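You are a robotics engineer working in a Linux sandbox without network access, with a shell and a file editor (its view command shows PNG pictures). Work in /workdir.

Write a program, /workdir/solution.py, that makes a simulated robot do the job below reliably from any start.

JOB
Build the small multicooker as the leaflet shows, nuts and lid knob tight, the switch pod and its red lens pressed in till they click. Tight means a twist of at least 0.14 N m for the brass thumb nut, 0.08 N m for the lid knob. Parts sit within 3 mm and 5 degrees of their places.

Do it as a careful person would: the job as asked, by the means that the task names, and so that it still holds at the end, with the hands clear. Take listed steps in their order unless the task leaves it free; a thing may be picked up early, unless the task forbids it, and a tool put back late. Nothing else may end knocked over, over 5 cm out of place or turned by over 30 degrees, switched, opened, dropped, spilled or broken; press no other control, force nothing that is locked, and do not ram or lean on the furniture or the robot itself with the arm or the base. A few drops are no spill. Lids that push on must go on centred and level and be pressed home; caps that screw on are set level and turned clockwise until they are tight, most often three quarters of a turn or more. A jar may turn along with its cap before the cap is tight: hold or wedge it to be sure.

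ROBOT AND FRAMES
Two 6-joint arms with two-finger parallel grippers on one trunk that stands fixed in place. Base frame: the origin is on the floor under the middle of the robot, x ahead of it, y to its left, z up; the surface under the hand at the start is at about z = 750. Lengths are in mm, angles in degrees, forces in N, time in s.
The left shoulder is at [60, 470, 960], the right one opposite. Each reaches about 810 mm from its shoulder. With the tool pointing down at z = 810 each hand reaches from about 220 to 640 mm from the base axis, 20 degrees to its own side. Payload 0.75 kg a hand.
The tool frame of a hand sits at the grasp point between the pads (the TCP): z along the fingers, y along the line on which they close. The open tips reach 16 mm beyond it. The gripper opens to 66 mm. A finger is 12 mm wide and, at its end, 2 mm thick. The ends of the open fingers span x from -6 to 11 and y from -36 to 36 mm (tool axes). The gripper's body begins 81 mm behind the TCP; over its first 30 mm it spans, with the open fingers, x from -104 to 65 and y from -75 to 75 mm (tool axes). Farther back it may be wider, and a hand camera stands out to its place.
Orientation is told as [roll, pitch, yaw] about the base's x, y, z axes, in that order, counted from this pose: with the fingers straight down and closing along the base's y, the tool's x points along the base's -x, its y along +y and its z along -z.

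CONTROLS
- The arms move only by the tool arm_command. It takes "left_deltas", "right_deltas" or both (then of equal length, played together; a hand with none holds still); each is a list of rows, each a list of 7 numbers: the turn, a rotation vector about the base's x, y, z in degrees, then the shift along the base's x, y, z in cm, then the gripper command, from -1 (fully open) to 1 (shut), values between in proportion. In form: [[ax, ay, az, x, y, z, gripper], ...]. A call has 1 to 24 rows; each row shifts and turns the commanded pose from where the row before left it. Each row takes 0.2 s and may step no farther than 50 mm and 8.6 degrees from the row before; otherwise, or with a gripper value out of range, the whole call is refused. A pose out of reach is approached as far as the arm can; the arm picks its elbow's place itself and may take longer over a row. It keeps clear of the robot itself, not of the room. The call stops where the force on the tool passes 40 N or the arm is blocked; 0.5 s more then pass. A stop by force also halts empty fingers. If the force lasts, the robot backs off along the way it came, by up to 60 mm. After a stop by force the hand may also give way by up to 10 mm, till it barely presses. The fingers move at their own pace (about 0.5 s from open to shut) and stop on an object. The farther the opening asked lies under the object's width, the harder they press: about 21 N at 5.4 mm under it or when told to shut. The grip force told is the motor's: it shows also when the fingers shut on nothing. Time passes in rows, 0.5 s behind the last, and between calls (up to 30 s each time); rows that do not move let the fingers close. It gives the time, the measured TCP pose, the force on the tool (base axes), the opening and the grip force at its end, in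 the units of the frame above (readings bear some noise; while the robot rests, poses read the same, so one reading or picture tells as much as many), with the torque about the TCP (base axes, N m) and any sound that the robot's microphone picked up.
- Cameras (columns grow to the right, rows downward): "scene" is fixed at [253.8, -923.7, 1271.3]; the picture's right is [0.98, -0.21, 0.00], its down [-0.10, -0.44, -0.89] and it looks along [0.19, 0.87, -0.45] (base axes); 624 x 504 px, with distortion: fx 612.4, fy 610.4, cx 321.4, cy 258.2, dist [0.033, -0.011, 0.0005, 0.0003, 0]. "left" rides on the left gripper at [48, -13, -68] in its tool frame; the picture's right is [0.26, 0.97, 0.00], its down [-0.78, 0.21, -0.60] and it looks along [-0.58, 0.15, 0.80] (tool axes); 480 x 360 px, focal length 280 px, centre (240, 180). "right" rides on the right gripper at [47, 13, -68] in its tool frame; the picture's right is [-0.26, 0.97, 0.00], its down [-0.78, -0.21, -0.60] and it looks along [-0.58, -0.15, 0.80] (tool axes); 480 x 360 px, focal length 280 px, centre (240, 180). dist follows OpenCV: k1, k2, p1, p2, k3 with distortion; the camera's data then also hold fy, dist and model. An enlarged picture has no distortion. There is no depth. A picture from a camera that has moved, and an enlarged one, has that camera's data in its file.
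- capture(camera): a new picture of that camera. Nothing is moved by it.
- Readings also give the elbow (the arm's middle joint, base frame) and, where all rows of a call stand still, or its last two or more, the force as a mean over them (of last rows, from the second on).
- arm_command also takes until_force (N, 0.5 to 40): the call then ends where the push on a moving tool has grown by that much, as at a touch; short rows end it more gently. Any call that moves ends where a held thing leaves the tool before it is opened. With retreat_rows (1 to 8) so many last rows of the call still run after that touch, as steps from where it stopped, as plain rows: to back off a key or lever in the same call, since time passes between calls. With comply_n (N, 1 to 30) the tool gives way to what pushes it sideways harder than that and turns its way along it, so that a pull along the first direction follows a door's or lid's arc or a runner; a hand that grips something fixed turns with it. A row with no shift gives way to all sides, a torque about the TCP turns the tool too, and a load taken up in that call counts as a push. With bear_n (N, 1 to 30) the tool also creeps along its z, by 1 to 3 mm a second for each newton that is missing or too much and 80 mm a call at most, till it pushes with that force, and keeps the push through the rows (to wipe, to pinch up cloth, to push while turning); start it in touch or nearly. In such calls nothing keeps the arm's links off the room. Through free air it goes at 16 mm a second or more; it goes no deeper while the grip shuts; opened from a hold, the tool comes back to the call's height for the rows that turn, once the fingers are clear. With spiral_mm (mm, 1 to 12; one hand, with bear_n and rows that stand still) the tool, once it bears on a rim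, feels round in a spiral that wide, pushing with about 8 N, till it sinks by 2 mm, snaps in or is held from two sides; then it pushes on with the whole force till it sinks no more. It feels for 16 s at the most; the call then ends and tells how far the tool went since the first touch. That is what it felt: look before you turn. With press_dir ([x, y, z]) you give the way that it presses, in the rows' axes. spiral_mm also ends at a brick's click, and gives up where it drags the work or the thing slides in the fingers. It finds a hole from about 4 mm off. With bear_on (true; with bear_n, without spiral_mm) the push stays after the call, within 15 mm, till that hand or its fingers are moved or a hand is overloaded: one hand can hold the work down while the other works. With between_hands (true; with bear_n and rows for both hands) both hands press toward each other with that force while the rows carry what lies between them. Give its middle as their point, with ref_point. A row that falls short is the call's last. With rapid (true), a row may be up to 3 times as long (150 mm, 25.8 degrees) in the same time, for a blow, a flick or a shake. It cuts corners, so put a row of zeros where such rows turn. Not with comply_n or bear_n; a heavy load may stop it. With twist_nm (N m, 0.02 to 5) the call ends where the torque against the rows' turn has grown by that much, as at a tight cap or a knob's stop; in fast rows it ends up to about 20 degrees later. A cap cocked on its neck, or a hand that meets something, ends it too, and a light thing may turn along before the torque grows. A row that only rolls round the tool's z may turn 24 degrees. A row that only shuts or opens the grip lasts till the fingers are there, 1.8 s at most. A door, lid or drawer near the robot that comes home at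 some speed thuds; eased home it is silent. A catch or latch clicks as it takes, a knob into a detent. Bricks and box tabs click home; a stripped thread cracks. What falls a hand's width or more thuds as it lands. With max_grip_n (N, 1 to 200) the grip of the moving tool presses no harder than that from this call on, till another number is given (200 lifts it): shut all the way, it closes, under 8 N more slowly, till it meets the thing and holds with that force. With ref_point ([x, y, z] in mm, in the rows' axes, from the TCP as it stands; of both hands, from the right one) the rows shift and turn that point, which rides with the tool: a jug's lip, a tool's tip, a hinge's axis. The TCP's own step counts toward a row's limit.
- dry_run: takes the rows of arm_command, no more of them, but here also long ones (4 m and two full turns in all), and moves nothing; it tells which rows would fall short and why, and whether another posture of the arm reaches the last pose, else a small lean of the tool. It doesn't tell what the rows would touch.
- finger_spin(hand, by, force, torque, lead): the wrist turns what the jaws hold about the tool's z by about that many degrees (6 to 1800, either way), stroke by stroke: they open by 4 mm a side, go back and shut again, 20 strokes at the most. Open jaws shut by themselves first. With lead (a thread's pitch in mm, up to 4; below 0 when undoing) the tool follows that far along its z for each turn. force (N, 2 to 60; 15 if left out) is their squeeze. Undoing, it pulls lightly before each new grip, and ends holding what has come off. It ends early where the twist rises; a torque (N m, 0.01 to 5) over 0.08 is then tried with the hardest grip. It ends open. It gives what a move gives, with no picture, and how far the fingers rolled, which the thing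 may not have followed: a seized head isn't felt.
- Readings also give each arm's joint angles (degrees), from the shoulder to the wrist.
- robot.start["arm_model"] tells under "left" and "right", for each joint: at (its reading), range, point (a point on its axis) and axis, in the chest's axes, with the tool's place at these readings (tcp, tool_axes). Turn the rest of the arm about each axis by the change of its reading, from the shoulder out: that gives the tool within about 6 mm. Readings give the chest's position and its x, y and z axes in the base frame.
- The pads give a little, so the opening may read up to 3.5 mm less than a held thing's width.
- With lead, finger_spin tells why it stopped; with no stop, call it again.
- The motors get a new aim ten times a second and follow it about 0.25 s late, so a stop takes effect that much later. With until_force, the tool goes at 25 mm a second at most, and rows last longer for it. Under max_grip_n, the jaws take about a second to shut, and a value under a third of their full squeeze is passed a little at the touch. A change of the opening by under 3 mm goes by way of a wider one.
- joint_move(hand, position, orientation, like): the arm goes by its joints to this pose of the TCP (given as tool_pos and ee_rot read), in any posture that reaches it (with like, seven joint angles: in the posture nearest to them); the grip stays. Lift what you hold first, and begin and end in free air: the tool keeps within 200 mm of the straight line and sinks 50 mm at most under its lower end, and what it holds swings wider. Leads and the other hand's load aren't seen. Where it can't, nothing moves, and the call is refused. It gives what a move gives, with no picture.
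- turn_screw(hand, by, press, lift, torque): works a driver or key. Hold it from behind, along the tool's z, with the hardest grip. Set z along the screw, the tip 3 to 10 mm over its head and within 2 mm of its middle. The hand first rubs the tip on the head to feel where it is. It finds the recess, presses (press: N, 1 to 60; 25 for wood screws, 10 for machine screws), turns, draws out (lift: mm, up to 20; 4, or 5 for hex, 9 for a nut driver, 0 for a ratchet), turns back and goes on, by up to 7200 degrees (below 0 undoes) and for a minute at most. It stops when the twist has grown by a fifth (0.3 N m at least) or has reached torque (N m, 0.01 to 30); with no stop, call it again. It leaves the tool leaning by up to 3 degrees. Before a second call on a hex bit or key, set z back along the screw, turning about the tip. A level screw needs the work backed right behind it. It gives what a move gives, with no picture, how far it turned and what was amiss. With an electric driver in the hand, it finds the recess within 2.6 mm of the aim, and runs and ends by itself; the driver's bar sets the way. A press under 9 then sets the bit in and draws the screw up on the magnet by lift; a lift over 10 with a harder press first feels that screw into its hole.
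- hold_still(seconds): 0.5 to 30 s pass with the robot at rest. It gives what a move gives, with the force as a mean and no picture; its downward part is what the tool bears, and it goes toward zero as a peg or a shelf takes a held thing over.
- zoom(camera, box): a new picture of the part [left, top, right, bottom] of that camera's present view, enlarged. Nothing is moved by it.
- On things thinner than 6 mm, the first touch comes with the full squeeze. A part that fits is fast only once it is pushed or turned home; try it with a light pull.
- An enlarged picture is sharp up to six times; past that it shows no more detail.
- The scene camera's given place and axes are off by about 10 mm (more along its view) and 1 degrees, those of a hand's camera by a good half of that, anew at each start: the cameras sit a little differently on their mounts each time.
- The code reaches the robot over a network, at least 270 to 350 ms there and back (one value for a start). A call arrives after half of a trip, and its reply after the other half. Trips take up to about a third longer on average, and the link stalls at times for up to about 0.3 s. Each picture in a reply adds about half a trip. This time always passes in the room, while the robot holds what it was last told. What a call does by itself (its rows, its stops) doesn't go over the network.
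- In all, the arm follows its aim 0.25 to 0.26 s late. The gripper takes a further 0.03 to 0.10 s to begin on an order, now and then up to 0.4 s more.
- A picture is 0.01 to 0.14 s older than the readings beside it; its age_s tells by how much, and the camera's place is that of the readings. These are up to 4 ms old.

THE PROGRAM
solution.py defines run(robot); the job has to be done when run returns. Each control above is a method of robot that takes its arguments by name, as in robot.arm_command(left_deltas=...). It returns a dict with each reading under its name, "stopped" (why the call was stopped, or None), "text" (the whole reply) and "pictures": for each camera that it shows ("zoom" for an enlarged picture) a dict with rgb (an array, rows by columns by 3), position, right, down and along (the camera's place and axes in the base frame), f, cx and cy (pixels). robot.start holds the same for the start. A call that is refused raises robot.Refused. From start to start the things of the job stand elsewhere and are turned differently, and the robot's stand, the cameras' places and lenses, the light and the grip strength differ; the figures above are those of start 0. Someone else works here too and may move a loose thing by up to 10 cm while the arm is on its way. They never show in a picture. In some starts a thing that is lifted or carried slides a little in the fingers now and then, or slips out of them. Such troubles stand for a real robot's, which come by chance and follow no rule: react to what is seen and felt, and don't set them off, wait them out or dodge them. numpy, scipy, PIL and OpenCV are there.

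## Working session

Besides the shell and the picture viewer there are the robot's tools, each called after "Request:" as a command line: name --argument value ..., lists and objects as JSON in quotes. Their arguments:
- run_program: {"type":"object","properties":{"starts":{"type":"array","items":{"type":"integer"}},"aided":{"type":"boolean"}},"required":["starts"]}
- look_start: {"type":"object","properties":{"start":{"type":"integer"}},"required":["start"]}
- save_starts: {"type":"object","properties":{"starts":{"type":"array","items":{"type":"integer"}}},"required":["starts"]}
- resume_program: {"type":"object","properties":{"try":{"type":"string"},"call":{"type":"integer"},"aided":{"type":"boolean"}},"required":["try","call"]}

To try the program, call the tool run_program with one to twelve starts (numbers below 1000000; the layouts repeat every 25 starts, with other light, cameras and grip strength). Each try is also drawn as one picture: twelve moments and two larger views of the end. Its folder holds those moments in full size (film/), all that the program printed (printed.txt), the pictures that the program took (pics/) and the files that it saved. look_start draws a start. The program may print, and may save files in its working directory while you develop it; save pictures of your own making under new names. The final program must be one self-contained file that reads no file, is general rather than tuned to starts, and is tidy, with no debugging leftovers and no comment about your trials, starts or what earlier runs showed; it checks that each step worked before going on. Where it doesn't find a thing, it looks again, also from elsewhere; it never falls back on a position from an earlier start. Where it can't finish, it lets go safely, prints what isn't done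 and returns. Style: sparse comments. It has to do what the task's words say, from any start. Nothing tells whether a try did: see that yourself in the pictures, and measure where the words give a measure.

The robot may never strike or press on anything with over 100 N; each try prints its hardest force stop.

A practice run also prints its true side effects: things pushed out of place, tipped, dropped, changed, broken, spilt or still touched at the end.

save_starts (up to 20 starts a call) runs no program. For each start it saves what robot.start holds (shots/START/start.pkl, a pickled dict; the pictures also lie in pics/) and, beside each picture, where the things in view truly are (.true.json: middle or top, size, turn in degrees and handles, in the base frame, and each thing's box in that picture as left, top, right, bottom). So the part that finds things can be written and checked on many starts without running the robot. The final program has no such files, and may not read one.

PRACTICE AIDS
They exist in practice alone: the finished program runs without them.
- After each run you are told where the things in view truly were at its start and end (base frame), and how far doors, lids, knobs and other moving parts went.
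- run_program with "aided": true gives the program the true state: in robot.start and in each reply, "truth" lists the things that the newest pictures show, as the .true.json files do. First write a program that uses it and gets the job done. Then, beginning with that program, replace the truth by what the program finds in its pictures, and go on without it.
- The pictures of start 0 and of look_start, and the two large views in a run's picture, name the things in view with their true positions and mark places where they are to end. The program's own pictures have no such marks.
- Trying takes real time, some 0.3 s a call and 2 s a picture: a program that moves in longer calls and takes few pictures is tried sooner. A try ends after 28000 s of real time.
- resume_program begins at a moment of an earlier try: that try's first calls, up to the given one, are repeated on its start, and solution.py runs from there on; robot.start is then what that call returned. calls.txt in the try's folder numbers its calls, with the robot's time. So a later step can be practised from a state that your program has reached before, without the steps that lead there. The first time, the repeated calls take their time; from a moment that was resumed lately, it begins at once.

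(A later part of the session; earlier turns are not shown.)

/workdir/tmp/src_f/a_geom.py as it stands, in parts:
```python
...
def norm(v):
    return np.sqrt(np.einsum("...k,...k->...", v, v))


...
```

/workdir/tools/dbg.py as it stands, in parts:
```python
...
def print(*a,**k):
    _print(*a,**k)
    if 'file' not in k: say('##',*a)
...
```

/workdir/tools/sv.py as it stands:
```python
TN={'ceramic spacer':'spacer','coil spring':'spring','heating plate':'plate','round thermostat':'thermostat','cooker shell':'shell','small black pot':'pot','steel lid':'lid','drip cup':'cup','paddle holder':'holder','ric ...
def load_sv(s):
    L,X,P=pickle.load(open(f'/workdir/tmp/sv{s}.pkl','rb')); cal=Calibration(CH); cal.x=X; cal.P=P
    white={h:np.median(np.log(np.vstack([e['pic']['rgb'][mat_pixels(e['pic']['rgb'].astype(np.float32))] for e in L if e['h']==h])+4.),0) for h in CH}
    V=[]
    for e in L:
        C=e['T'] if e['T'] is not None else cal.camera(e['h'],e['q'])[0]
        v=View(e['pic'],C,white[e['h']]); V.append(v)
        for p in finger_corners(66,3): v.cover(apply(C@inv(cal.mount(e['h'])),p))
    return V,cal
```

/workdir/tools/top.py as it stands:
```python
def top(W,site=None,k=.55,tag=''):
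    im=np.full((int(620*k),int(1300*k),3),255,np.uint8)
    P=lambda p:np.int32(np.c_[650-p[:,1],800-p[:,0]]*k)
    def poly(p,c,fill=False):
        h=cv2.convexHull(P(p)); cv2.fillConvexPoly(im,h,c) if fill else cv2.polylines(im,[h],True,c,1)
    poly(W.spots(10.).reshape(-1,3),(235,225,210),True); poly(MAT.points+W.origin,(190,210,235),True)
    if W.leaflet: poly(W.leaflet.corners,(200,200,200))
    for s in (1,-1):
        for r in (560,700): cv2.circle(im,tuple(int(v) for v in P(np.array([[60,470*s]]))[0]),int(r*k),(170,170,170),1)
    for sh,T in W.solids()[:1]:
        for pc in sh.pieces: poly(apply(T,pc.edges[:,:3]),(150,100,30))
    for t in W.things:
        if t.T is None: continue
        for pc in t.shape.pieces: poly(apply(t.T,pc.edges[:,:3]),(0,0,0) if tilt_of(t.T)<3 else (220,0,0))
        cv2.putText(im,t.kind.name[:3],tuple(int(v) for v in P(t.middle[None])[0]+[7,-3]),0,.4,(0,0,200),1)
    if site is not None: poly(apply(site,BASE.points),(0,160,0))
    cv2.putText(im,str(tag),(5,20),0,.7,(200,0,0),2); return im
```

```bash
cd /workdir && cat src/f_parts.py
```

```text
# ---------------------------------------------------------------- the parts
# Each shape stands on z = 0 as it does in the cooker; the pod's side is toward -x.

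POSTS = [rot(2, a)[:2, 0] * 66.0 for a in (0, 120, 240)]


def mirrored(points):
    return [(x, side * y, z) for x, y, z in points for side in (1, -1)]


BASE = Shape(
    Turned(GREEN, [(77.0, 3.9), (86.0, 3.9, 1), (86.0, 19.9, 1), (78.8, 19.9), (78.8, 25.9), (77.0, 25.9)]),
    Turned(STEEL, [(0, 0), (60, 0), (60, 3.9), (77.0, 3.9), (77.0, 20.0), (15.5, 20.0), (15.5, 25.0), (13.6, 25.0), (13.6, 20.0), (0, 20.0)]),
    *[Turned(STEEL, [(0, 20.0), (3, 20.0), (3, 45.8), (1.8, 47.0), (0, 47.0)], at) for at in POSTS],
    *walls(GREEN, (-125.6, -90.4), (-28.6, 28.6), (11.1, 21.1), 1.9),
    box(GREEN, (-128.2, -80), (-31.2, 31.2), (4.7, 11.1)),
    Block(GREEN, mirrored([(x, y, z) for x in (-86.5, -78.9) for y, z in ((14.8, 18.9), (14.8, 22.9), (12.0, 27.0))])))
SPACER = Shape(Turned(PALE, [(4.6, 0), (7.95, 0), (7.95, 14), (4.6, 14), (3.6, 13), (3.6, 1)]))
SPRING = Shape(Turned(STEEL, [(9.7, 0), (11.9, 0), (11.9, 15.8), (9.7, 15.8)]))
PLATE = Shape(
    Turned(STEEL, [(19.3, 0), (50.0, 0, 2), (50.0, 14.0, 1), (19.3, 14.0, 0.8)]),
    *[Turned(STEEL, [(3.8, 0), (9.2, 0), (9.2, 5.0), (3.8, 5.0)], at) for at in POSTS],
    *[box(STEEL, (46, 61), (-7.7, 7.7), (0, 4.9), turn) for turn in (0, 120, 240)])
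NUT = Shape(Turned(BRASS, [(4.3, 0), (9.1, 0), (9.85, 2.5), (9.85, 15.5), (9.1, 18), (4.3, 18), (3.3, 17.4), (3.3, 0.6)]))
THERMOSTAT = Shape(Turned(BRASS, [(0, 12.0), (16.0, 12.0), (16.0, 23.0, 1), (0, 23.0)]),
                   Turned(DARK, [(0, 0), (6.3, 0), (7.8, 1.5), (7.8, 12.0), (0, 12.0)]))
SHELL = Shape(
    Turned(PALE, [(81.4, 0), (85.0, 0), (85.0, 80.0), (81.4, 80.0)]),
    Turned(GREEN, [(74.6, 77.8), (81.5, 77.8), (81.5, 80.0), (85.25, 80.0), (85.25, 88), (74.6, 88)]),
    *walls(GREEN, (-21.8, 21.8), (86.0, 117.6), (30.8, 46.0), 2), box(GREEN, (-21.8, 21.8), (83, 117.9), (28.0, 30.8)),
    *walls(GREEN, (-31.7, 31.7), (-113.6, -90.1), (30.8, 46.0), 2), box(GREEN, (-31.7, 31.7), (-113.9, -83), (28.0, 30.8)))
POD = Shape(box(PALE, (-13.85, 13.85), (-24.9, 24.9), (0, 39.4)),
            Turned(PALE, [(8.4, 39.4), (10.05, 39.4), (10.05, 45.9), (8.4, 45.9)]),
            box(GREEN, (-20.7, -13.85), (-11.9, 11.9), (17.2, 22.8)))
LENS = Shape(Turned(RED, [(0, 0), (6.95, 0, 0.7), (6.95, 14.0), (6.45, 16.7), (4.95, 18.95), (2.7, 20.45), (0, 21)]))
POT = Shape(Turned(DARK, [(0, 0), (34.0, 0), (43.0, 4), (50.2, 11), (56.8, 23), (64.5, 39), (69.9, 57), (71.4, 76.3), (68.4, 76.3),
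                          (66.9, 57), (61.6, 40), (54, 24), (47.6, 13), (41, 6.6), (33, 3), (0, 3)]))
LID = Shape(Turned(STEEL, [(0, 0), (66.9, 0), (66.9, 7.0), (75.1, 7.0), (75.1, 9.0), (45.2, 18.0), (11.0, 21.2),
                           (11.0, 33.1), (3, 33.1), (3, 40), (2, 41), (0, 41)]))
KNOB = Shape(Turned(GREEN, [(3.3, 0), (11.0, 0), (11.0, 13.0), (16.7, 13.0), (16.7, 19.5), (15.05, 25), (0, 25), (0, 10), (3.3, 10)]))
CUP = Shape(*walls(STEEL, (-18, 18), (-12, 12), (2, 36), 2.0), box(STEEL, (-18, 18), (-12, 12), (0, 2)))
HOLDER = Shape(*walls(PINK, (-28, 28), (-8, 8), (2, 46), 2.0), box(PINK, (-28, 28), (-8, 8), (0, 2)))
PADDLE = Shape(*[Block(PALE, mirrored([(s * x, half, z) for s in (1, -1) for x, z in outline]), False) for half, outline in (
    (2.8, [(17, 0), (23.0, 8), (22.85, 46.2), (9.2, 67.9)]), (3.75, [(7.6, 65), (9.85, 126), (9.4, 130), (7.0, 132.9), (3.5, 134.4)]))])

# The mat and what is fixed on it, about the place where the base is laid out.
MAT_LOW, MAT_HIGH = np.array([-175.5, -441.0]), np.array([183.5, 441.0])
MAT = Shape(box(BLUE, *zip(MAT_LOW, MAT_HIGH), (-12, 0)))
STAND = np.array([149.0, 0, 0])
FIXTURES = Shape(
    Turned(WOOD, [(10.0, 0), (15.0, 0), (15.0, 14.0), (10.0, 14.0)], (-73.0, 172.0)),
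    *[Turned(WOOD, [(0, 0), (2.5, 0), (2.5, 12.0), (0, 12.0)], (-135.0, y)) for y in (142.0, 190.0, 238.0)],
    *walls(WOOD, (141.0, 159.0), (-28.0, 28.0), (0, 25.0), 4.0))


# ---------------------------------------------------------------- the hand, in the tool's frame

TIP = np.array([2.7, 0, 16.0])
BLADE = np.array([(-2.3, 0, 16), (7.7, 0, 16), (-2.3, 1.5, 16), (7.7, 1.5, 16), (17.2, 22, -30), (-18, 22, -30),
                  (22.3, 6.7, -55), (-26.5, 6.7, -55), (22.3, 27, -55), (-26.5, 27, -55)])
KNUCKLE = np.array([(x, y, z) for x, z in ((16, -33), (30, -42), (33, -58), (0, -58)) for y in (5, 28)], float)


def finger_corners(opening, grown=0.0, pieces=(BLADE, KNUCKLE)):
    return [(p + grown * np.sign(p - p[:4].mean(0) + EZ) + EY * opening / 2) * [1, side, 1]
            for p in pieces for side in (1, -1)]


OPEN_FINGERS = Shape(*[Block(DARK, corners, False) for corners in finger_corners(FULL_OPEN, pieces=[BLADE])])
FINGER = Shape(*[Block(DARK, corners) for corners in finger_corners(0, 1.2)[::2]])


def finger_balls():
    balls = []
    for z in (15, 12, 8, 3, -4, -13, -25, -38, -52, -66):
        back = 16 - z
        radius = min(0.8 + 0.17 * back, 11)
        low, high = -2.3 - 0.34 * min(back, 70) + radius, 7.7 + 0.21 * back + 8 * (z < -30) - radius
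        balls += [(x, s * (0.095 * back + radius), z, radius + 0.06 * back) for x in np.linspace(low, high, 3) for s in (1, -1)]
    return np.array(balls)


FINGER_BALLS = finger_balls()
BODY_BALLS = np.array(
    [(-2, y, -88, 30) for y in range(-56, 57, 28)] + [(51, y, -79, 19) for y in (-13, 13)]
    + [(30, 0, -88, 24), (-5, 0, -120, 40), (-3, 0, -160, 38), (0, 0, -200, 40)]
    + [(x, y, z, 22) for x, z in ((-98, -111), (-77, -121), (-52, -124)) for y in (-11, 11)], float)


def hand_balls(opening):
    """Balls (x, y, z, radius) that cover the hand with some room to spare."""
    return np.r_[FINGER_BALLS + np.sign(FINGER_BALLS) * [0, opening / 2, 0, 0], BODY_BALLS]


# ---------------------------------------------------------------- how parts rest and are held

SPARE = 9.0


class Grip:
    """The tool's pose in a part's frame, the width between the fingers there and what speaks against it."""

    def __init__(self, T, width, cost=0.0):
        self.T, self.width, self.cost = T, width, cost
        self.opening = min(width + SPARE, FULL_OPEN)


LEANS = np.r_[np.arange(-90, 90.1, 7.5), 41, 49, 56]
ALL_ROUND = np.arange(-180, 180, 7.5)


def pinches(point, width, yaws=(0,), leans=LEANS, beyond=3.0, cost=0.0, frame=np.eye(3)):
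    """Grips whose finger tips reach `beyond` the point."""
    return [Grip(pose(point - R @ (TIP - beyond * EZ), R), width, cost)
            for yaw in yaws for lean in leans for R in [frame @ tool_axes(yaw, lean)]]


def rim_pinches(radius, z, width, beyond, slope=0.0, around=360):
    """Grips across a rim, their tips sloping inward by `slope`."""
    return [grip for a in range(0, around, 15) for grip in pinches(
        rot(2, a) @ [radius, 0, z], width, (90, 270), np.arange(-45, 61, 7.5), beyond, frame=rot(2, a) @ rot(1, slope))]


def wall_pinches(*dimensions, marks=(), **options):
    """Grips on a thin wall, which sways in leaning fingers; one of the `marks` should lie under the hand's camera."""
    grips = rim_pinches(*dimensions, **options)
    for grip in grips:
        in_view = [abs(x - 22) < 38 and abs(y) < 50 for x, y, _ in apply(inv(grip.T), np.reshape(marks, (-1, 3)))]
        grip.cost = (np.degrees(np.arcsin(grip.T[2, 0])) / 7.5) ** 2 + 5 * (len(marks) > 0 and not any(in_view))
    return grips


def screw_pinch(z, width):
    """The upright grip that has the part on the wrist's axis and the finger tips at this height."""
    return [Grip(pose([0, 0, z + TIP[2]], tool_axes(0)), width)]


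def top_pinches(height, width):
    """Leaning grips that take the part with the lower edge of the pads, and so reach over what stands before it."""
    return pinches(EZ * (height + 1.5), width, leans=LEANS[np.abs(np.abs(LEANS) - 45) < 16], beyond=9.5, cost=3.0)


def end_pinches(height):
    return pinches(EZ * height / 2, height, leans=(0,), cost=2.0, frame=rot(0, 90))


class Kind:
    """A sort of part: its shape, the ways in which it can rest, be held and be pressed home.

    In the poses `alike` it serves the same, in those of `looks` it looks the same: a nut takes its thread one way up only.
    It may stand awry by `sway` degrees, and be let go `drop` mm over the table.
    """

    def __init__(self, name, shape, turns, grips, rests=(), reversible=False, presses=()):
        self.name, self.shape, self.turns, self.reversible, self.presses = name, shape, turns, reversible, list(presses)
        self.round, self.middle = turns == 24, EZ * shape.centre
        self.over = pose(2 * self.middle, rot(0, 180))
        spins = pose((0, 0, 0), rot(2, np.arange(turns) * 360 / turns))
        self.looks = np.r_[spins, spins @ self.over] if reversible or name == "nut" else spins
        self.alike = self.looks if reversible else spins
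        self.rests = [np.eye(3)] + list(rests)
        self.sway, self.drop = (1.5, 5.0) if name == "paddle" else (0.4, 0.0)
        self.candidates = grips
        self.hull = shape.points[ConvexHull(shape.points).vertices]
        points = shape.points[::len(shape.points) // 200 + 1]
        self.balls = np.c_[points, np.full(len(points), np.clip(shape.radius / 15, 1, 6))]

    def grips(self):
        """Those grips which the open hand can take without touching the part."""
        def free(grip):
            balls = np.vstack([hand_balls(grip.opening) - [0, 0, back, 0] for back in (0, 10, 25)])
            return np.all(self.shape.distance(apply(grip.T, balls[:, :3]), 45) > balls[:, 3])
        return [grip for grip in self.candidates if free(grip)]

    def matched(self, T, like):
        """Of the poses that look the same as T, the one turned most like `like`."""
        Ts = T @ self.looks
        T = Ts[np.einsum("nij,ij->n", Ts[:, :3, :3], like[:3, :3]).argmax()]
        M = T[:3, :3].T @ like[:3, :3]
        return T @ pose(R=rot(2, self.round * np.degrees(np.arctan2(M[1, 0] - M[0, 1], M[0, 0] + M[1, 1]))))

    def headings(self, rest, step):
        """The turns about the vertical that make it look different when it rests in this way."""
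        if abs(rest[2, 2]) > 0.99:
            return np.zeros(1) if self.round else np.arange(0, 360 / self.turns, step)
        return np.arange(0, 180 if self.reversible else 360, step)


LYING, ON_EDGE, UPENDED = rot(0, 90), rot(1, 90), rot(0, 180)
QUARTERS = (0, 90, 180, 270)
KINDS = {kind.name: kind for kind in (
    Kind("base", BASE, 1, pinches([-108, 0, 15.6], 57.2, (0, 180), np.arange(-30, 46, 7.5), 1.5)),
    Kind("shell", SHELL, 1, wall_pinches(79.9, 82, 10.6, 14, -1.5, marks=mirrored([(0, 102, 46)]))),
    Kind("pot", POT, 24, wall_pinches(69.0, 70, 3.0, 4.5, 8.5, 15), [UPENDED]),
    Kind("lid", LID, 24, pinches([0, 0, 26.5], 22) + pinches([0, 0, 28.0], 22, cost=1)),
    Kind("plate", PLATE, 3, rim_pinches(34.6, 9, 30.7, 3.5, around=120)),
    Kind("paddle", PADDLE, 2, [grip for z, high in ((84, 0), (101, 1), (119, 2.5)) for yaws, width, skew in (
        ((0,), 8, 0), ((90,), 18, 0.5), ((79, 101), 19, 3), ((68, 112), 20, 6), ((58, 122), 20, 10))
        for grip in pinches([0, 0, z], width, yaws, beyond=6, cost=high + skew)]
        + [grip for z, high in ((84, 4), (105, 6), (119, 7)) for yaws, skew in (((90,), 0), ((79, 101), 3), ((68, 112), 6))
           for grip in pinches([0, 0, z], 18, yaws, beyond=skew / 3 - 0.8, cost=high + skew)], [LYING]),
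    Kind("holder", HOLDER, 2, pinches([0, 0, 38.0], 16, beyond=4) + pinches([0, 0, 36.0], 56, (90,), beyond=4)
         + pinches([0, 0, 25.0], 56, (90,), cost=1), [LYING, ON_EDGE, UPENDED]),
    Kind("pod", POD, 1, pinches([0, 0, 30.0], 50, (0, 180), beyond=5) + pinches([0, 0, 34.0], 28, (90, 270), beyond=5, cost=0.5)
         + pinches([0, 0, 34.0], 33, (70, 110, 250, 290), cost=8) + pinches([0, 0, 34.0], 55, (-18, 18, 162, 198), cost=8),
         [ON_EDGE.T, LYING, LYING.T, ON_EDGE], presses=pinches([0, 0, 39.4], 32 - SPARE, (0, 180), LEANS[8:17], 0)),
    Kind("cup", CUP, 2, pinches([0, 0, 28.0], 24, beyond=4) + pinches([0, 0, 28.0], 36, (90,), beyond=4)
         + pinches([0, 0, 20.0], 24, cost=1) + pinches([0, 0, 20.0], 36, (90,), cost=1), [LYING, ON_EDGE, UPENDED]),
    Kind("knob", KNOB, 24, screw_pinch(13.5, 33.6) + pinches([0, 0, 18.0], 33.6, leans=ALL_ROUND), [UPENDED, LYING, rot(0, 66)]),
    Kind("thermostat", THERMOSTAT, 24, pinches([0, 0, 19.0], 32, beyond=2.5)
         + pinches([0, 0, 17.5], 32, leans=ALL_ROUND, cost=1) + top_pinches(22, 32), [UPENDED, rot(0, 53), LYING]),
    Kind("nut", NUT, 24, screw_pinch(10.5, 19.6) + pinches([0, 0, 13.0], 19.6) + pinches([0, 0, 9.0], 19.6, leans=ALL_ROUND, cost=1)
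         + top_pinches(16, 19.6) + end_pinches(18), [LYING, UPENDED]),
    Kind("lens", LENS, 24, pinches([0, 0, 13.0], 14, beyond=2.5) + pinches([0, 0, 10.0], 14, leans=ALL_ROUND, cost=1)
         + top_pinches(15, 14), [LYING], presses=pinches([0, 0, 14.0], 1 - SPARE, leans=LEANS[8:17], beyond=-7)),
    Kind("spring", SPRING, 24, pinches([0, 0, 11.0], 23.6) + pinches([0, 0, 12.5], 23.6, beyond=2, cost=0.5)
         + top_pinches(15.8, 23.6) + end_pinches(16), [LYING], True),
    Kind("spacer", SPACER, 24, pinches([0, 0, 8.0], 16, beyond=2.5) + top_pinches(13, 16) + end_pinches(14), [LYING], True))}
COUNTS = {name: 3 if name in ("nut", "spacer") else 1 for name in KINDS}
```

```bash
cd /workdir && cat src/d_view.py | sed -n 1,175p; ls runs | tail -8; cat tools/ed.py; cat tools/tt.sh
```

```text
# ---------------------------------------------------------------- fitting shapes to pictures

BLUE, WOOD, BRASS, RED, PINK, GREEN, PALE, STEEL, DARK, TABLE = range(10)
# For each colour, against the mat's: log(r/g), log(b/g) and log(g), then their spreads.
TINTS = np.array([
    (0, 0, -0.2, 0.035, 0.035, 0.4), (0.38, -0.48, 0, 0.07, 0.11, 0.5), (0.4, -0.95, 0, 0.13, 0.24, 0.7),
    (1.1, -0.24, -0.6, 0.25, 0.14, 0.6), (0.56, -0.11, -0.3, 0.15, 0.06, 0.7), (-0.1, -0.28, 0.1, 0.11, 0.06, 0.7),
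    (0.21, -0.22, 0.4, 0.05, 0.045, 0.5), (0.19, -0.18, 0.1, 0.045, 0.035, 0.7), (0.24, -0.2, -0.8, 0.08, 0.06, 0.45),
    (0.275, -0.265, 0, 0.025, 0.028, 0.2)], np.float32)


class View:
    """A picture and the pose of its camera; `white` is the mat's colour as that camera sees it."""

    def __init__(self, picture, camera, white=None):
        self.rgb, self.camera, self.back, self.white = picture["rgb"], camera, inv(camera), white
        self.f, self.middle = picture["f"], np.array([picture["cx"], picture["cy"]])
        smooth = blur(self.rgb.astype(np.float32), 0.8)
        self.gy, self.gx = np.gradient(smooth, axis=(0, 1))
        self.faint = 1.2 + 0.012 * blur(smooth.mean(2), 2.0)
        self.free = cv2.copyMakeBorder(np.ones(np.array(self.faint.shape) - 6, np.uint8), 3, 3, 3, 3, cv2.BORDER_CONSTANT)
        self.fields, self.colours, self.hiders = {}, None, []

    def cover(self, points, mask=None):
        """Marks the outline of the points as hidden."""
        hull = cv2.convexHull(np.clip(self.project(points) - 0.5, -2e4, 2e4).round().astype(np.int32))
        cv2.fillConvexPoly(self.free if mask is None else mask, hull, 0)

    def likeness(self, colour, uv):
        """How much more the picture looks like this colour at these places than like the mat or the table."""
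        if self.colours is None:
            r, g, b = np.moveaxis(np.log(cv2.pyrDown(self.rgb) + np.float32(4)) - np.float32(self.white), -1, 0)
            odds = [np.exp(-0.5 * sum(((v - t[k]) / t[k + 3]) ** 2 for k, v in enumerate((r - g, b - g, g)))) for t in TINTS]
            self.colours = [(255 * o / (o + (k != BLUE) * 2 * (odds[BLUE] + odds[TABLE]) + 0.06)).astype(np.uint8)
                            for k, o in enumerate(odds)]
        return sample(self.colours[colour], uv / 2 + 0.25) / 255.0

    def project(self, points):
        p = apply(self.back, points)
        return p[..., :2] * (self.f / np.maximum(p[..., 2:], 1.0)) + self.middle

    def rays(self, uv):
        return np.concatenate([(uv - self.middle) / self.f, np.ones(uv.shape[:-1] + (1,))], -1) @ self.camera[:3, :3].T

    def on_plane(self, uv, z):
        d = self.rays(uv)
        return self.camera[:3, 3] + d * ((z - self.camera[2, 3]) / np.minimum(d[..., 2], -1e-3))[..., None]

    def frames(self, uv):
        return sample(self.free, uv) > 0

    def shows(self, points, others=()):
        shown = self.frames(self.project(points))
        sight = points[shown] - self.camera[:3, 3]
        far, sight = norm(sight).max(initial=0), unit(sight)
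        for shape, T in list(others) + self.hiders:
            centre = apply(T, shape.centre) - self.camera[:3, 3]
            if centre @ centre - min((sight @ centre).max(initial=0), far) ** 2 > shape.radius ** 2 + max(norm(centre) - far, 0) * far * 2:
                continue
            back = inv(T)
            eye, index = apply(back, self.camera[:3, 3]), np.nonzero(shown)[0]
            shown[index] = ~shape.blocks(apply(back, points[index]), eye)
        return shown

    def lines(self, shape, T, others=(), most=500):
        """Those of the shape's lines, in its own frame, that this picture shows."""
        found = shape.lines(apply(inv(T), self.camera[:3, 3]), T[2, :3], most,
                            lambda points: self.frames(self.project(apply(T, points))))
        return found[self.shows(apply(T, found[:, 6:9]), others)]

    def scale(self, point):
        return self.f / max((point - self.camera[:3, 3]) @ self.camera[:3, 2], 20.0)

    def field(self, level):
        """Harmonics of the edges' directions, spread over about 2 ** level pixels."""
        if level not in self.fields:
            a, b = np.sum(self.gx ** 2 - self.gy ** 2, 2), np.sum(2 * self.gx * self.gy, 2)
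            size, angle = np.hypot(a, b), np.arctan2(b, a)
            rows, cols = np.indices(size.shape)
            at, across = np.dstack([cols, rows]) + 0.5, np.dstack([np.cos(angle / 2), np.sin(angle / 2)])
            crest = (size >= sample(size, at + across)) & (size >= sample(size, at - across))
            strength = crest * size / (size + (2 * self.faint) ** 2)
            waves = np.dstack([wave(k * angle) * strength for k in (1, 2) for wave in (np.cos, np.sin)])
            for k in range(5):
                waves = cv2.pyrDown(waves) if k > 1 else waves.astype(np.float32)
                self.fields[k] = blur(waves, (1.0, 2.0, 1.9, 1.9, 1.9)[k]) * (1.25 * 2 ** k)
        return self.fields[level]

    def support(self, lines, T, offsets, level):
        """For T shifted by each offset, the length of the lines that lies on edges; and their whole length."""
        points = apply(T, lines[:, :3])
        run = self.project(points + lines[:, 3:6] @ T[:3, :3].T) - self.project(points)
        angle, length = 2 * np.arctan2(run[:, 0], -run[:, 1]), norm(run)
        p = np.float32(apply(self.back, points)) + np.float32(offsets @ self.camera[:3, :3])[:, None]
        uv = p[..., :2] * (np.float32(self.f) / np.maximum(p[..., 2:], 1)) + np.float32(self.middle)
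        waves = sample(self.field(level), (uv - 0.5) / 2 ** max(level - 1, 0) + 0.5)
        agree = np.einsum("onk,kn->on", waves, np.float32([wave(k * angle) for k in (1, 2) for wave in (np.cos, np.sin)]))
        return np.minimum(agree, 1) @ length, length.sum()

    def probe(self, lines, T, pivot, reach):
        """Looks across the lines for edges: the edges' offsets and strengths, how the lines move with T and with the shape's size, their lengths."""
        points = apply(T, lines[:, :3])
        uv = self.project(points)
        run = self.project(apply(T, lines[:, :3] + lines[:, 3:6])) - uv
        across = unit(run)[:, ::-1] * [1, -1]
        steps = np.arange(-np.ceil(reach) - 1, np.ceil(reach) + 1.1, 0.7)
        at = uv[:, None] + steps[:, None] * across[:, None]
        gx, gy, (nx, ny) = sample(self.gx, at), sample(self.gy, at), across.T[:, :, None, None]
        rise = gx * nx + gy * ny
        size, askew = norm(rise), norm(gx * ny - gy * nx)
        lighter = np.sign(np.sum((self.project(apply(T, lines[:, :3] + lines[:, 9:])) - uv) * across, 1))
        contrary = (rise[:, 1:-1].sum(2) * (lighter * (norm(lines[:, 9:]) > 0.5))[:, None]) < 0
        low, mid, high = size[:, :-2], size[:, 1:-1], size[:, 2:]
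        crest = (mid > low) & (mid >= high) & (askew[:, 1:-1] < 0.5 * mid)
        offsets = steps[1:-1] + 0.35 * (low - high) / np.minimum(low - 2 * mid + high, -1e-6) * crest
        strength = crest * mid / sample(self.faint, uv)[:, None]
        strength = np.where(contrary, np.minimum(0.2 * strength, 0.7), strength)
        best = np.argsort(-strength, 1)[:, :5]
        local = apply(self.back, points)
        slope = np.c_[across, -np.sum(across * local[:, :2], 1) / local[:, 2]] * (self.f / local[:, 2:]) @ self.camera[:3, :3].T
        return (np.take_along_axis(offsets, best, 1), np.take_along_axis(strength, best, 1),
                np.c_[np.radians(np.cross(points - pivot, slope)), slope, np.sum(slope * (points - points.mean(0)), 1)], norm(run))


class Fit:
    """A pose found for a shape, its covariance, the share of its lines that lie on edges and their length in pixels."""

    def __init__(self, T, spread, share, length):
        self.T, self.spread, self.share, self.length = T, spread, share, length


def refine(shape, views, T, guess, spread, others=(), reach=1.5):
    """Draws the pose T onto the edges within `reach` mm, held by the covariance `spread` about `guess`."""
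    prior = np.diag([0] * 6 + [(shape.radius / 0.2) ** 2])
    prior[:6, :6] = np.linalg.inv(spread)
    for wide in (reach, reach / 2, 0.0):
        parts = []
        for view in views:
            lines, scale = view.lines(shape, T, others), view.scale(apply(T, shape.centre))
            if len(lines) > 3:
                floor = np.hypot(0.55, 0.1 * scale)
                width = min(max(0.6 * wide * scale, floor), 12)
                parts.append(view.probe(lines, T, T[:3, 3], 2.5 * width) + (np.tile([width, floor], (len(lines), 1)),))
        if not parts:
            return Fit(T, spread, 0.0, 0.0)
        offsets, strength, J, lengths, widths = (np.concatenate(p) for p in zip(*parts))
        clear = strength ** 2 / (strength ** 2 + 2)
        appeal = clear * np.sqrt(strength / (strength.max(1, keepdims=True) + 1e-6))
        weight = np.minimum(lengths / (6 * widths[:, 1]), 1)
        step, off = np.zeros(7), np.r_[gap(guess, T), 0]
        for shrink in (1, 1, 0.8, 0.6, 0.5, 0.5):
            width = np.maximum(widths[:, 0] * shrink, widths[:, 1])
            miss = offsets - (J @ step)[:, None]
            near = np.exp(-0.5 * (miss / width[:, None]) ** 2)
            belief = appeal * near / (np.sum(appeal * near, 1, keepdims=True) + 0.15) * (weight / width ** 2)[:, None]
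            info = J.T @ (J * belief.sum(1)[:, None])
            step += np.linalg.solve(info + prior, J.T @ np.sum(belief * miss, 1) - prior @ (off + step))
        T = nudged(T, step[:6])
        hit = np.max(clear * np.exp(-0.25 * (miss / widths[:, 1:]) ** 2), 1)
        share, length = np.sum(hit * lengths) / lengths.sum(), lengths.sum()
    return Fit(T, np.linalg.inv(info + prior)[:6, :6], share, length)


def snap(shape, views, T, spread, others, reach):
    """Refines the pose T first within `reach`, then finely."""
    return refine(shape, views, refine(shape, views, T, T, spread, others, reach).T, T, spread, others, 1.0)


def spread_of(turn, shift, R=np.eye(3)):
    """A pose's covariance from its turns and shifts about and along the axes R."""
    axes = np.kron(np.eye(2), R)
    return axes @ np.diag(np.square(np.r_[np.broadcast_to(turn, 3), np.broadcast_to(shift, 3)])) @ axes.T
044_start0
044_start2
044_start7
044_start9
045_start0
045_start2
045_start7
045_start9
def sub(f,a,b,n=1):
    f=f if '/' in f else __import__('glob').glob('/workdir/src/'+f+'_*.py')[0]
    s=open(f).read(); assert s.count(a)>=1,(f,a); open(f,'w').write(s.replace(a,b,n))
def between(f,a,b,new):
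    f=f if '/' in f else __import__('glob').glob('/workdir/src/'+f+'_*.py')[0]
    s=open(f).read(); i=s.index(a); j=s.index(b,i) if b else len(s); open(f,'w').write(s[:i]+new+s[j:])
#!/bin/bash
# tt.sh starts... : tele on two CPUs
cd /workdir; rm -f tmp/fail*; A=(); B=(); i=0
for k in "$@"; do if ((i++%2)); then B+=($k); else A+=($k); fi; done
OMP_NUM_THREADS=1 python tools/tele.py "${A[@]}" > tmp/t1.txt 2>&1 & OMP_NUM_THREADS=1 python tools/tele.py "${B[@]}" > tmp/t2.txt 2>&1; wait; cat tmp/t1.txt tmp/t2.txt
```

```bash
cd /workdir && cp -r src tmp/src_g && grep -h "settle" runs/04[35]_start*/trace.txt | python3 -c "
import sys,re,numpy as np
v=[[float(x) for x in re.findall(r'-?\d+\.?\d*',l.split('settle')[1])] for l in sys.stdin]
v=np.array([x for x in v if len(x)==4]); n=np.linalg.norm(v[:,:3],axis=1); print(len(v),[(t,(n>t).sum()) for t in (1.5,2,3,4,5,8)],np.bincount(v[:,3].astype(int))); print(v[n>3])
"; cat tools/dev.py | head -60; sed -n 1,200p tools/tele.py
```

```text
445 [(1.5, np.int64(137)), (2, np.int64(76)), (3, np.int64(24)), (4, np.int64(5)), (5, np.int64(3)), (8, np.int64(3))] [ 37 240  80  47  11  30]
[[-1.8 -0.2 -2.5  1. ]
 [ 2.4  1.1  1.6  1. ]
 [-2.3 -0.9  1.8  1. ]
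 [-1.5  2.8 -0.1  1. ]
 [ 1.5 -2.4  1.7  1. ]
 [ 1.8  2.6  0.1  1. ]
 [-1.1  2.3 -2.6  1. ]
 [-0.8 -0.6 -3.2  5. ]
 [ 0.9 -2.1  2.1  1. ]
 [ 0.6  2.6 -1.9  1. ]
 [ 2.   2.1 -0.8  1. ]
 [ 0.8 -2.5  2.   1. ]
 [-3.7  0.4 -1.8  5. ]
 [-0.3 -5.   6.9  3. ]
 [ 2.7  1.2  0.7  5. ]
 [10.7  0.3  4.9  2. ]
 [16.7 17.9 21.6  2. ]
 [ 2.1  1.8  2.7  1. ]
 [-0.1  1.1 -2.8  1. ]
 [-0.7 -3.2 -0.2  1. ]
 [-0.4  1.4 -2.7  1. ]
 [ 1.   2.3 -2.4  1. ]
 [ 0.1  4.6 -1.3  5. ]
 [-1.2 -2.7 -1.1  2. ]]
import sys,pickle,json,glob,os
sys.path.insert(0,'/workdir/tools')
for _f in sorted(glob.glob('/workdir/src/*.py')): exec(compile(open(_f).read(),_f,'exec'))
np.set_printoptions(suppress=True,precision=2,linewidth=200)
from mont import mont
from tr import truth
CH={'left':Chain(-1,[60,470,960]),'right':Chain(1,[60,-470,960])}
def picq(h,p): return CH[h].inverse(pose(p['position'],Rotation.from_matrix(np.array([p['right'],p['down'],p['along']]).T).as_matrix())@inv(MOUNTS[h]))
exec(open('/workdir/tools/draw.py').read())
exec(open('/workdir/tools/tune.py').read())
exec(open('/workdir/tools/plot.py').read())
exec(open('/workdir/tools/sv.py').read())
exec(open('/workdir/tools/lg.py').read())
# tele.py starts... : plans the whole job with teleporting skills
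exec(open('/workdir/tools/dev.py').read())
import time
exec(open('/workdir/tools/worlds.py').read()); exec(open('/workdir/tools/top.py').read())
np.set_printoptions(precision=0)
class FakeRobot:
    def __init__(s,k): s.start=pickle.load(open(f'/workdir/shots/{k}/start.pkl','rb'))
class Tele(Job):
    def __init__(s,k,shift=(0,0)):
        super().__init__(FakeRobot(k%12)); s.rig.cal.x=pickle.load(open(f'/workdir/tmp/sv{k%12}.pkl','rb'))[1]; W=s.world=true_world(k) if k<12 else random_world(k); s.out=[]
        s.missing=[t.kind.name for t in W.things if t.T is None]
        W.things=[t for t in W.things if t.T is not None]; W.fence_leaflet()
        for h in s.hands: h.q=h.readings_for(parking(h))
        def follow(ways,**k):
            for h,w in ways.items(): h.q=w[-1]; h.opening=h.width if not h.held else h.grip.width
        s.rig.follow=follow
    def note(s,*a): s.out.append(' '.join(map(str,a)))
    def pick(s,t,m):
        h=m.hand; h.width=h.opening=m.grip.opening; s.travel(h,hover(t.T@m.grip.T)); h.q=h.readings_for(t.T@m.grip.T); h.grip=m.grip; h.held=t; h.hold=h.taken=inv(m.grip.T); h.opening=m.grip.width; h.width=0
        b=m.goal@m.grip.T
        s.note('%s:%s(t%.0f>%.0f e%.0f>%.0f%s)%s'%(t.kind.name,h.name[0],180-tilt_of(h.tool),180-tilt_of(b),h.q[2],h.readings_for(b)[2],' sk%.0f'%np.degrees(np.arcsin(abs(h.tool[2,1]))) if abs(h.tool[2,1])>.1 else '','' if m.final else '>%s'%m.goal[:2,3].round())); return True
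    def release(s,h):
        h.held.T=h.tool@h.hold; h.held=None; h.width=h.opening=h.grip.opening; h.q=h.readings_for(hover(h.tool))
    def lay(s,t,m):
        s.travel(m.hand,shifted(m.goal,14*EZ)@inv(m.hand.hold)); m.hand.q=m.hand.readings_for(m.goal@inv(m.hand.hold)); s.release(m.hand); t.T=shifted(m.goal,-t.kind.drop*EZ)
    def press(s,t):
        p=Planner(s.world,s.hands,t,[],s.world.things,t.kind.presses); h,g=p.cheapest(*p.first); h.width=h.opening=g.opening; s.travel(h,hover(t.T@g.T,.6)); s.note('press:%s(t%.0f>0 e%.0f>99)'%(h.name[0],180-tilt_of(t.T@g.T),h.q[2])); return True
    def confirm(s,*a): return True
    def insert(s,st,h): h.q=h.readings_for(h.held.kind.matched(s.seat(st),h.tool@h.hold)@inv(h.hold))
    def screw(s,w): r=np.array(s.roll_range(w.hand,w.tool)); r[1]-r[0]<300 and s.note('roll',r)
    def inspect(s,st,t,h): s.look_at(t.middle,130+t.shape.radius); t.T=s.seat(st); return True
    def regain(s):
        e=sys.exc_info()[1]; raise e
def sim(k,shift=(0,0)):
    j=Tele(k,shift); t0=time.time(); res='ok'
    for i,st in enumerate(STEPS):
        if not [t for t in j.world.all(st.name) if not t.built]: continue
        try: j.build(st); j.done+=1
        except Setback as e:
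            j.note('\n   FAIL',st.name,e,'\n'); res='FAIL'; cv2.imwrite(f'/workdir/tmp/fail{k}_{i}.png',top(j.world,j.site,tag='%d %s'%(k,str(e)[:40]))[...,::-1]); pickle.dump(([(t.T,t.built) for t in j.world.things],j.site,j.kept),open(f'/workdir/tmp/fail{k}_{i}.pkl','wb'))
            t=[t for t in j.world.all(st.name) if not t.built][0]; j.base.built=True; j.site=j.base.T; t.T=j.seat(st); t.built=True
            for h in j.hands: h.held=None; h.q=h.readings_for(parking(h))
    print('== start',k,res,'origin',j.world.origin[:2],'site',j.site[:2,3],round(heading(j.site[:3,0])),'missing',j.missing,'%.0fs'%(time.time()-t0)); print('  ',' '.join(j.out if 'v' in sys.argv else [o for o in j.out if o[0] in '\nr' or max(map(int,re.findall(r'[t>](\d+)[> ]',o)[:2]))>44 or min(map(int,re.search(r'e(\d+)>(\d+)',o).groups()))<36]),len(j.out),flush=True)
if __name__=='__main__':
    for k in sys.argv[1:]: k.isdigit() and sim(int(k))
```

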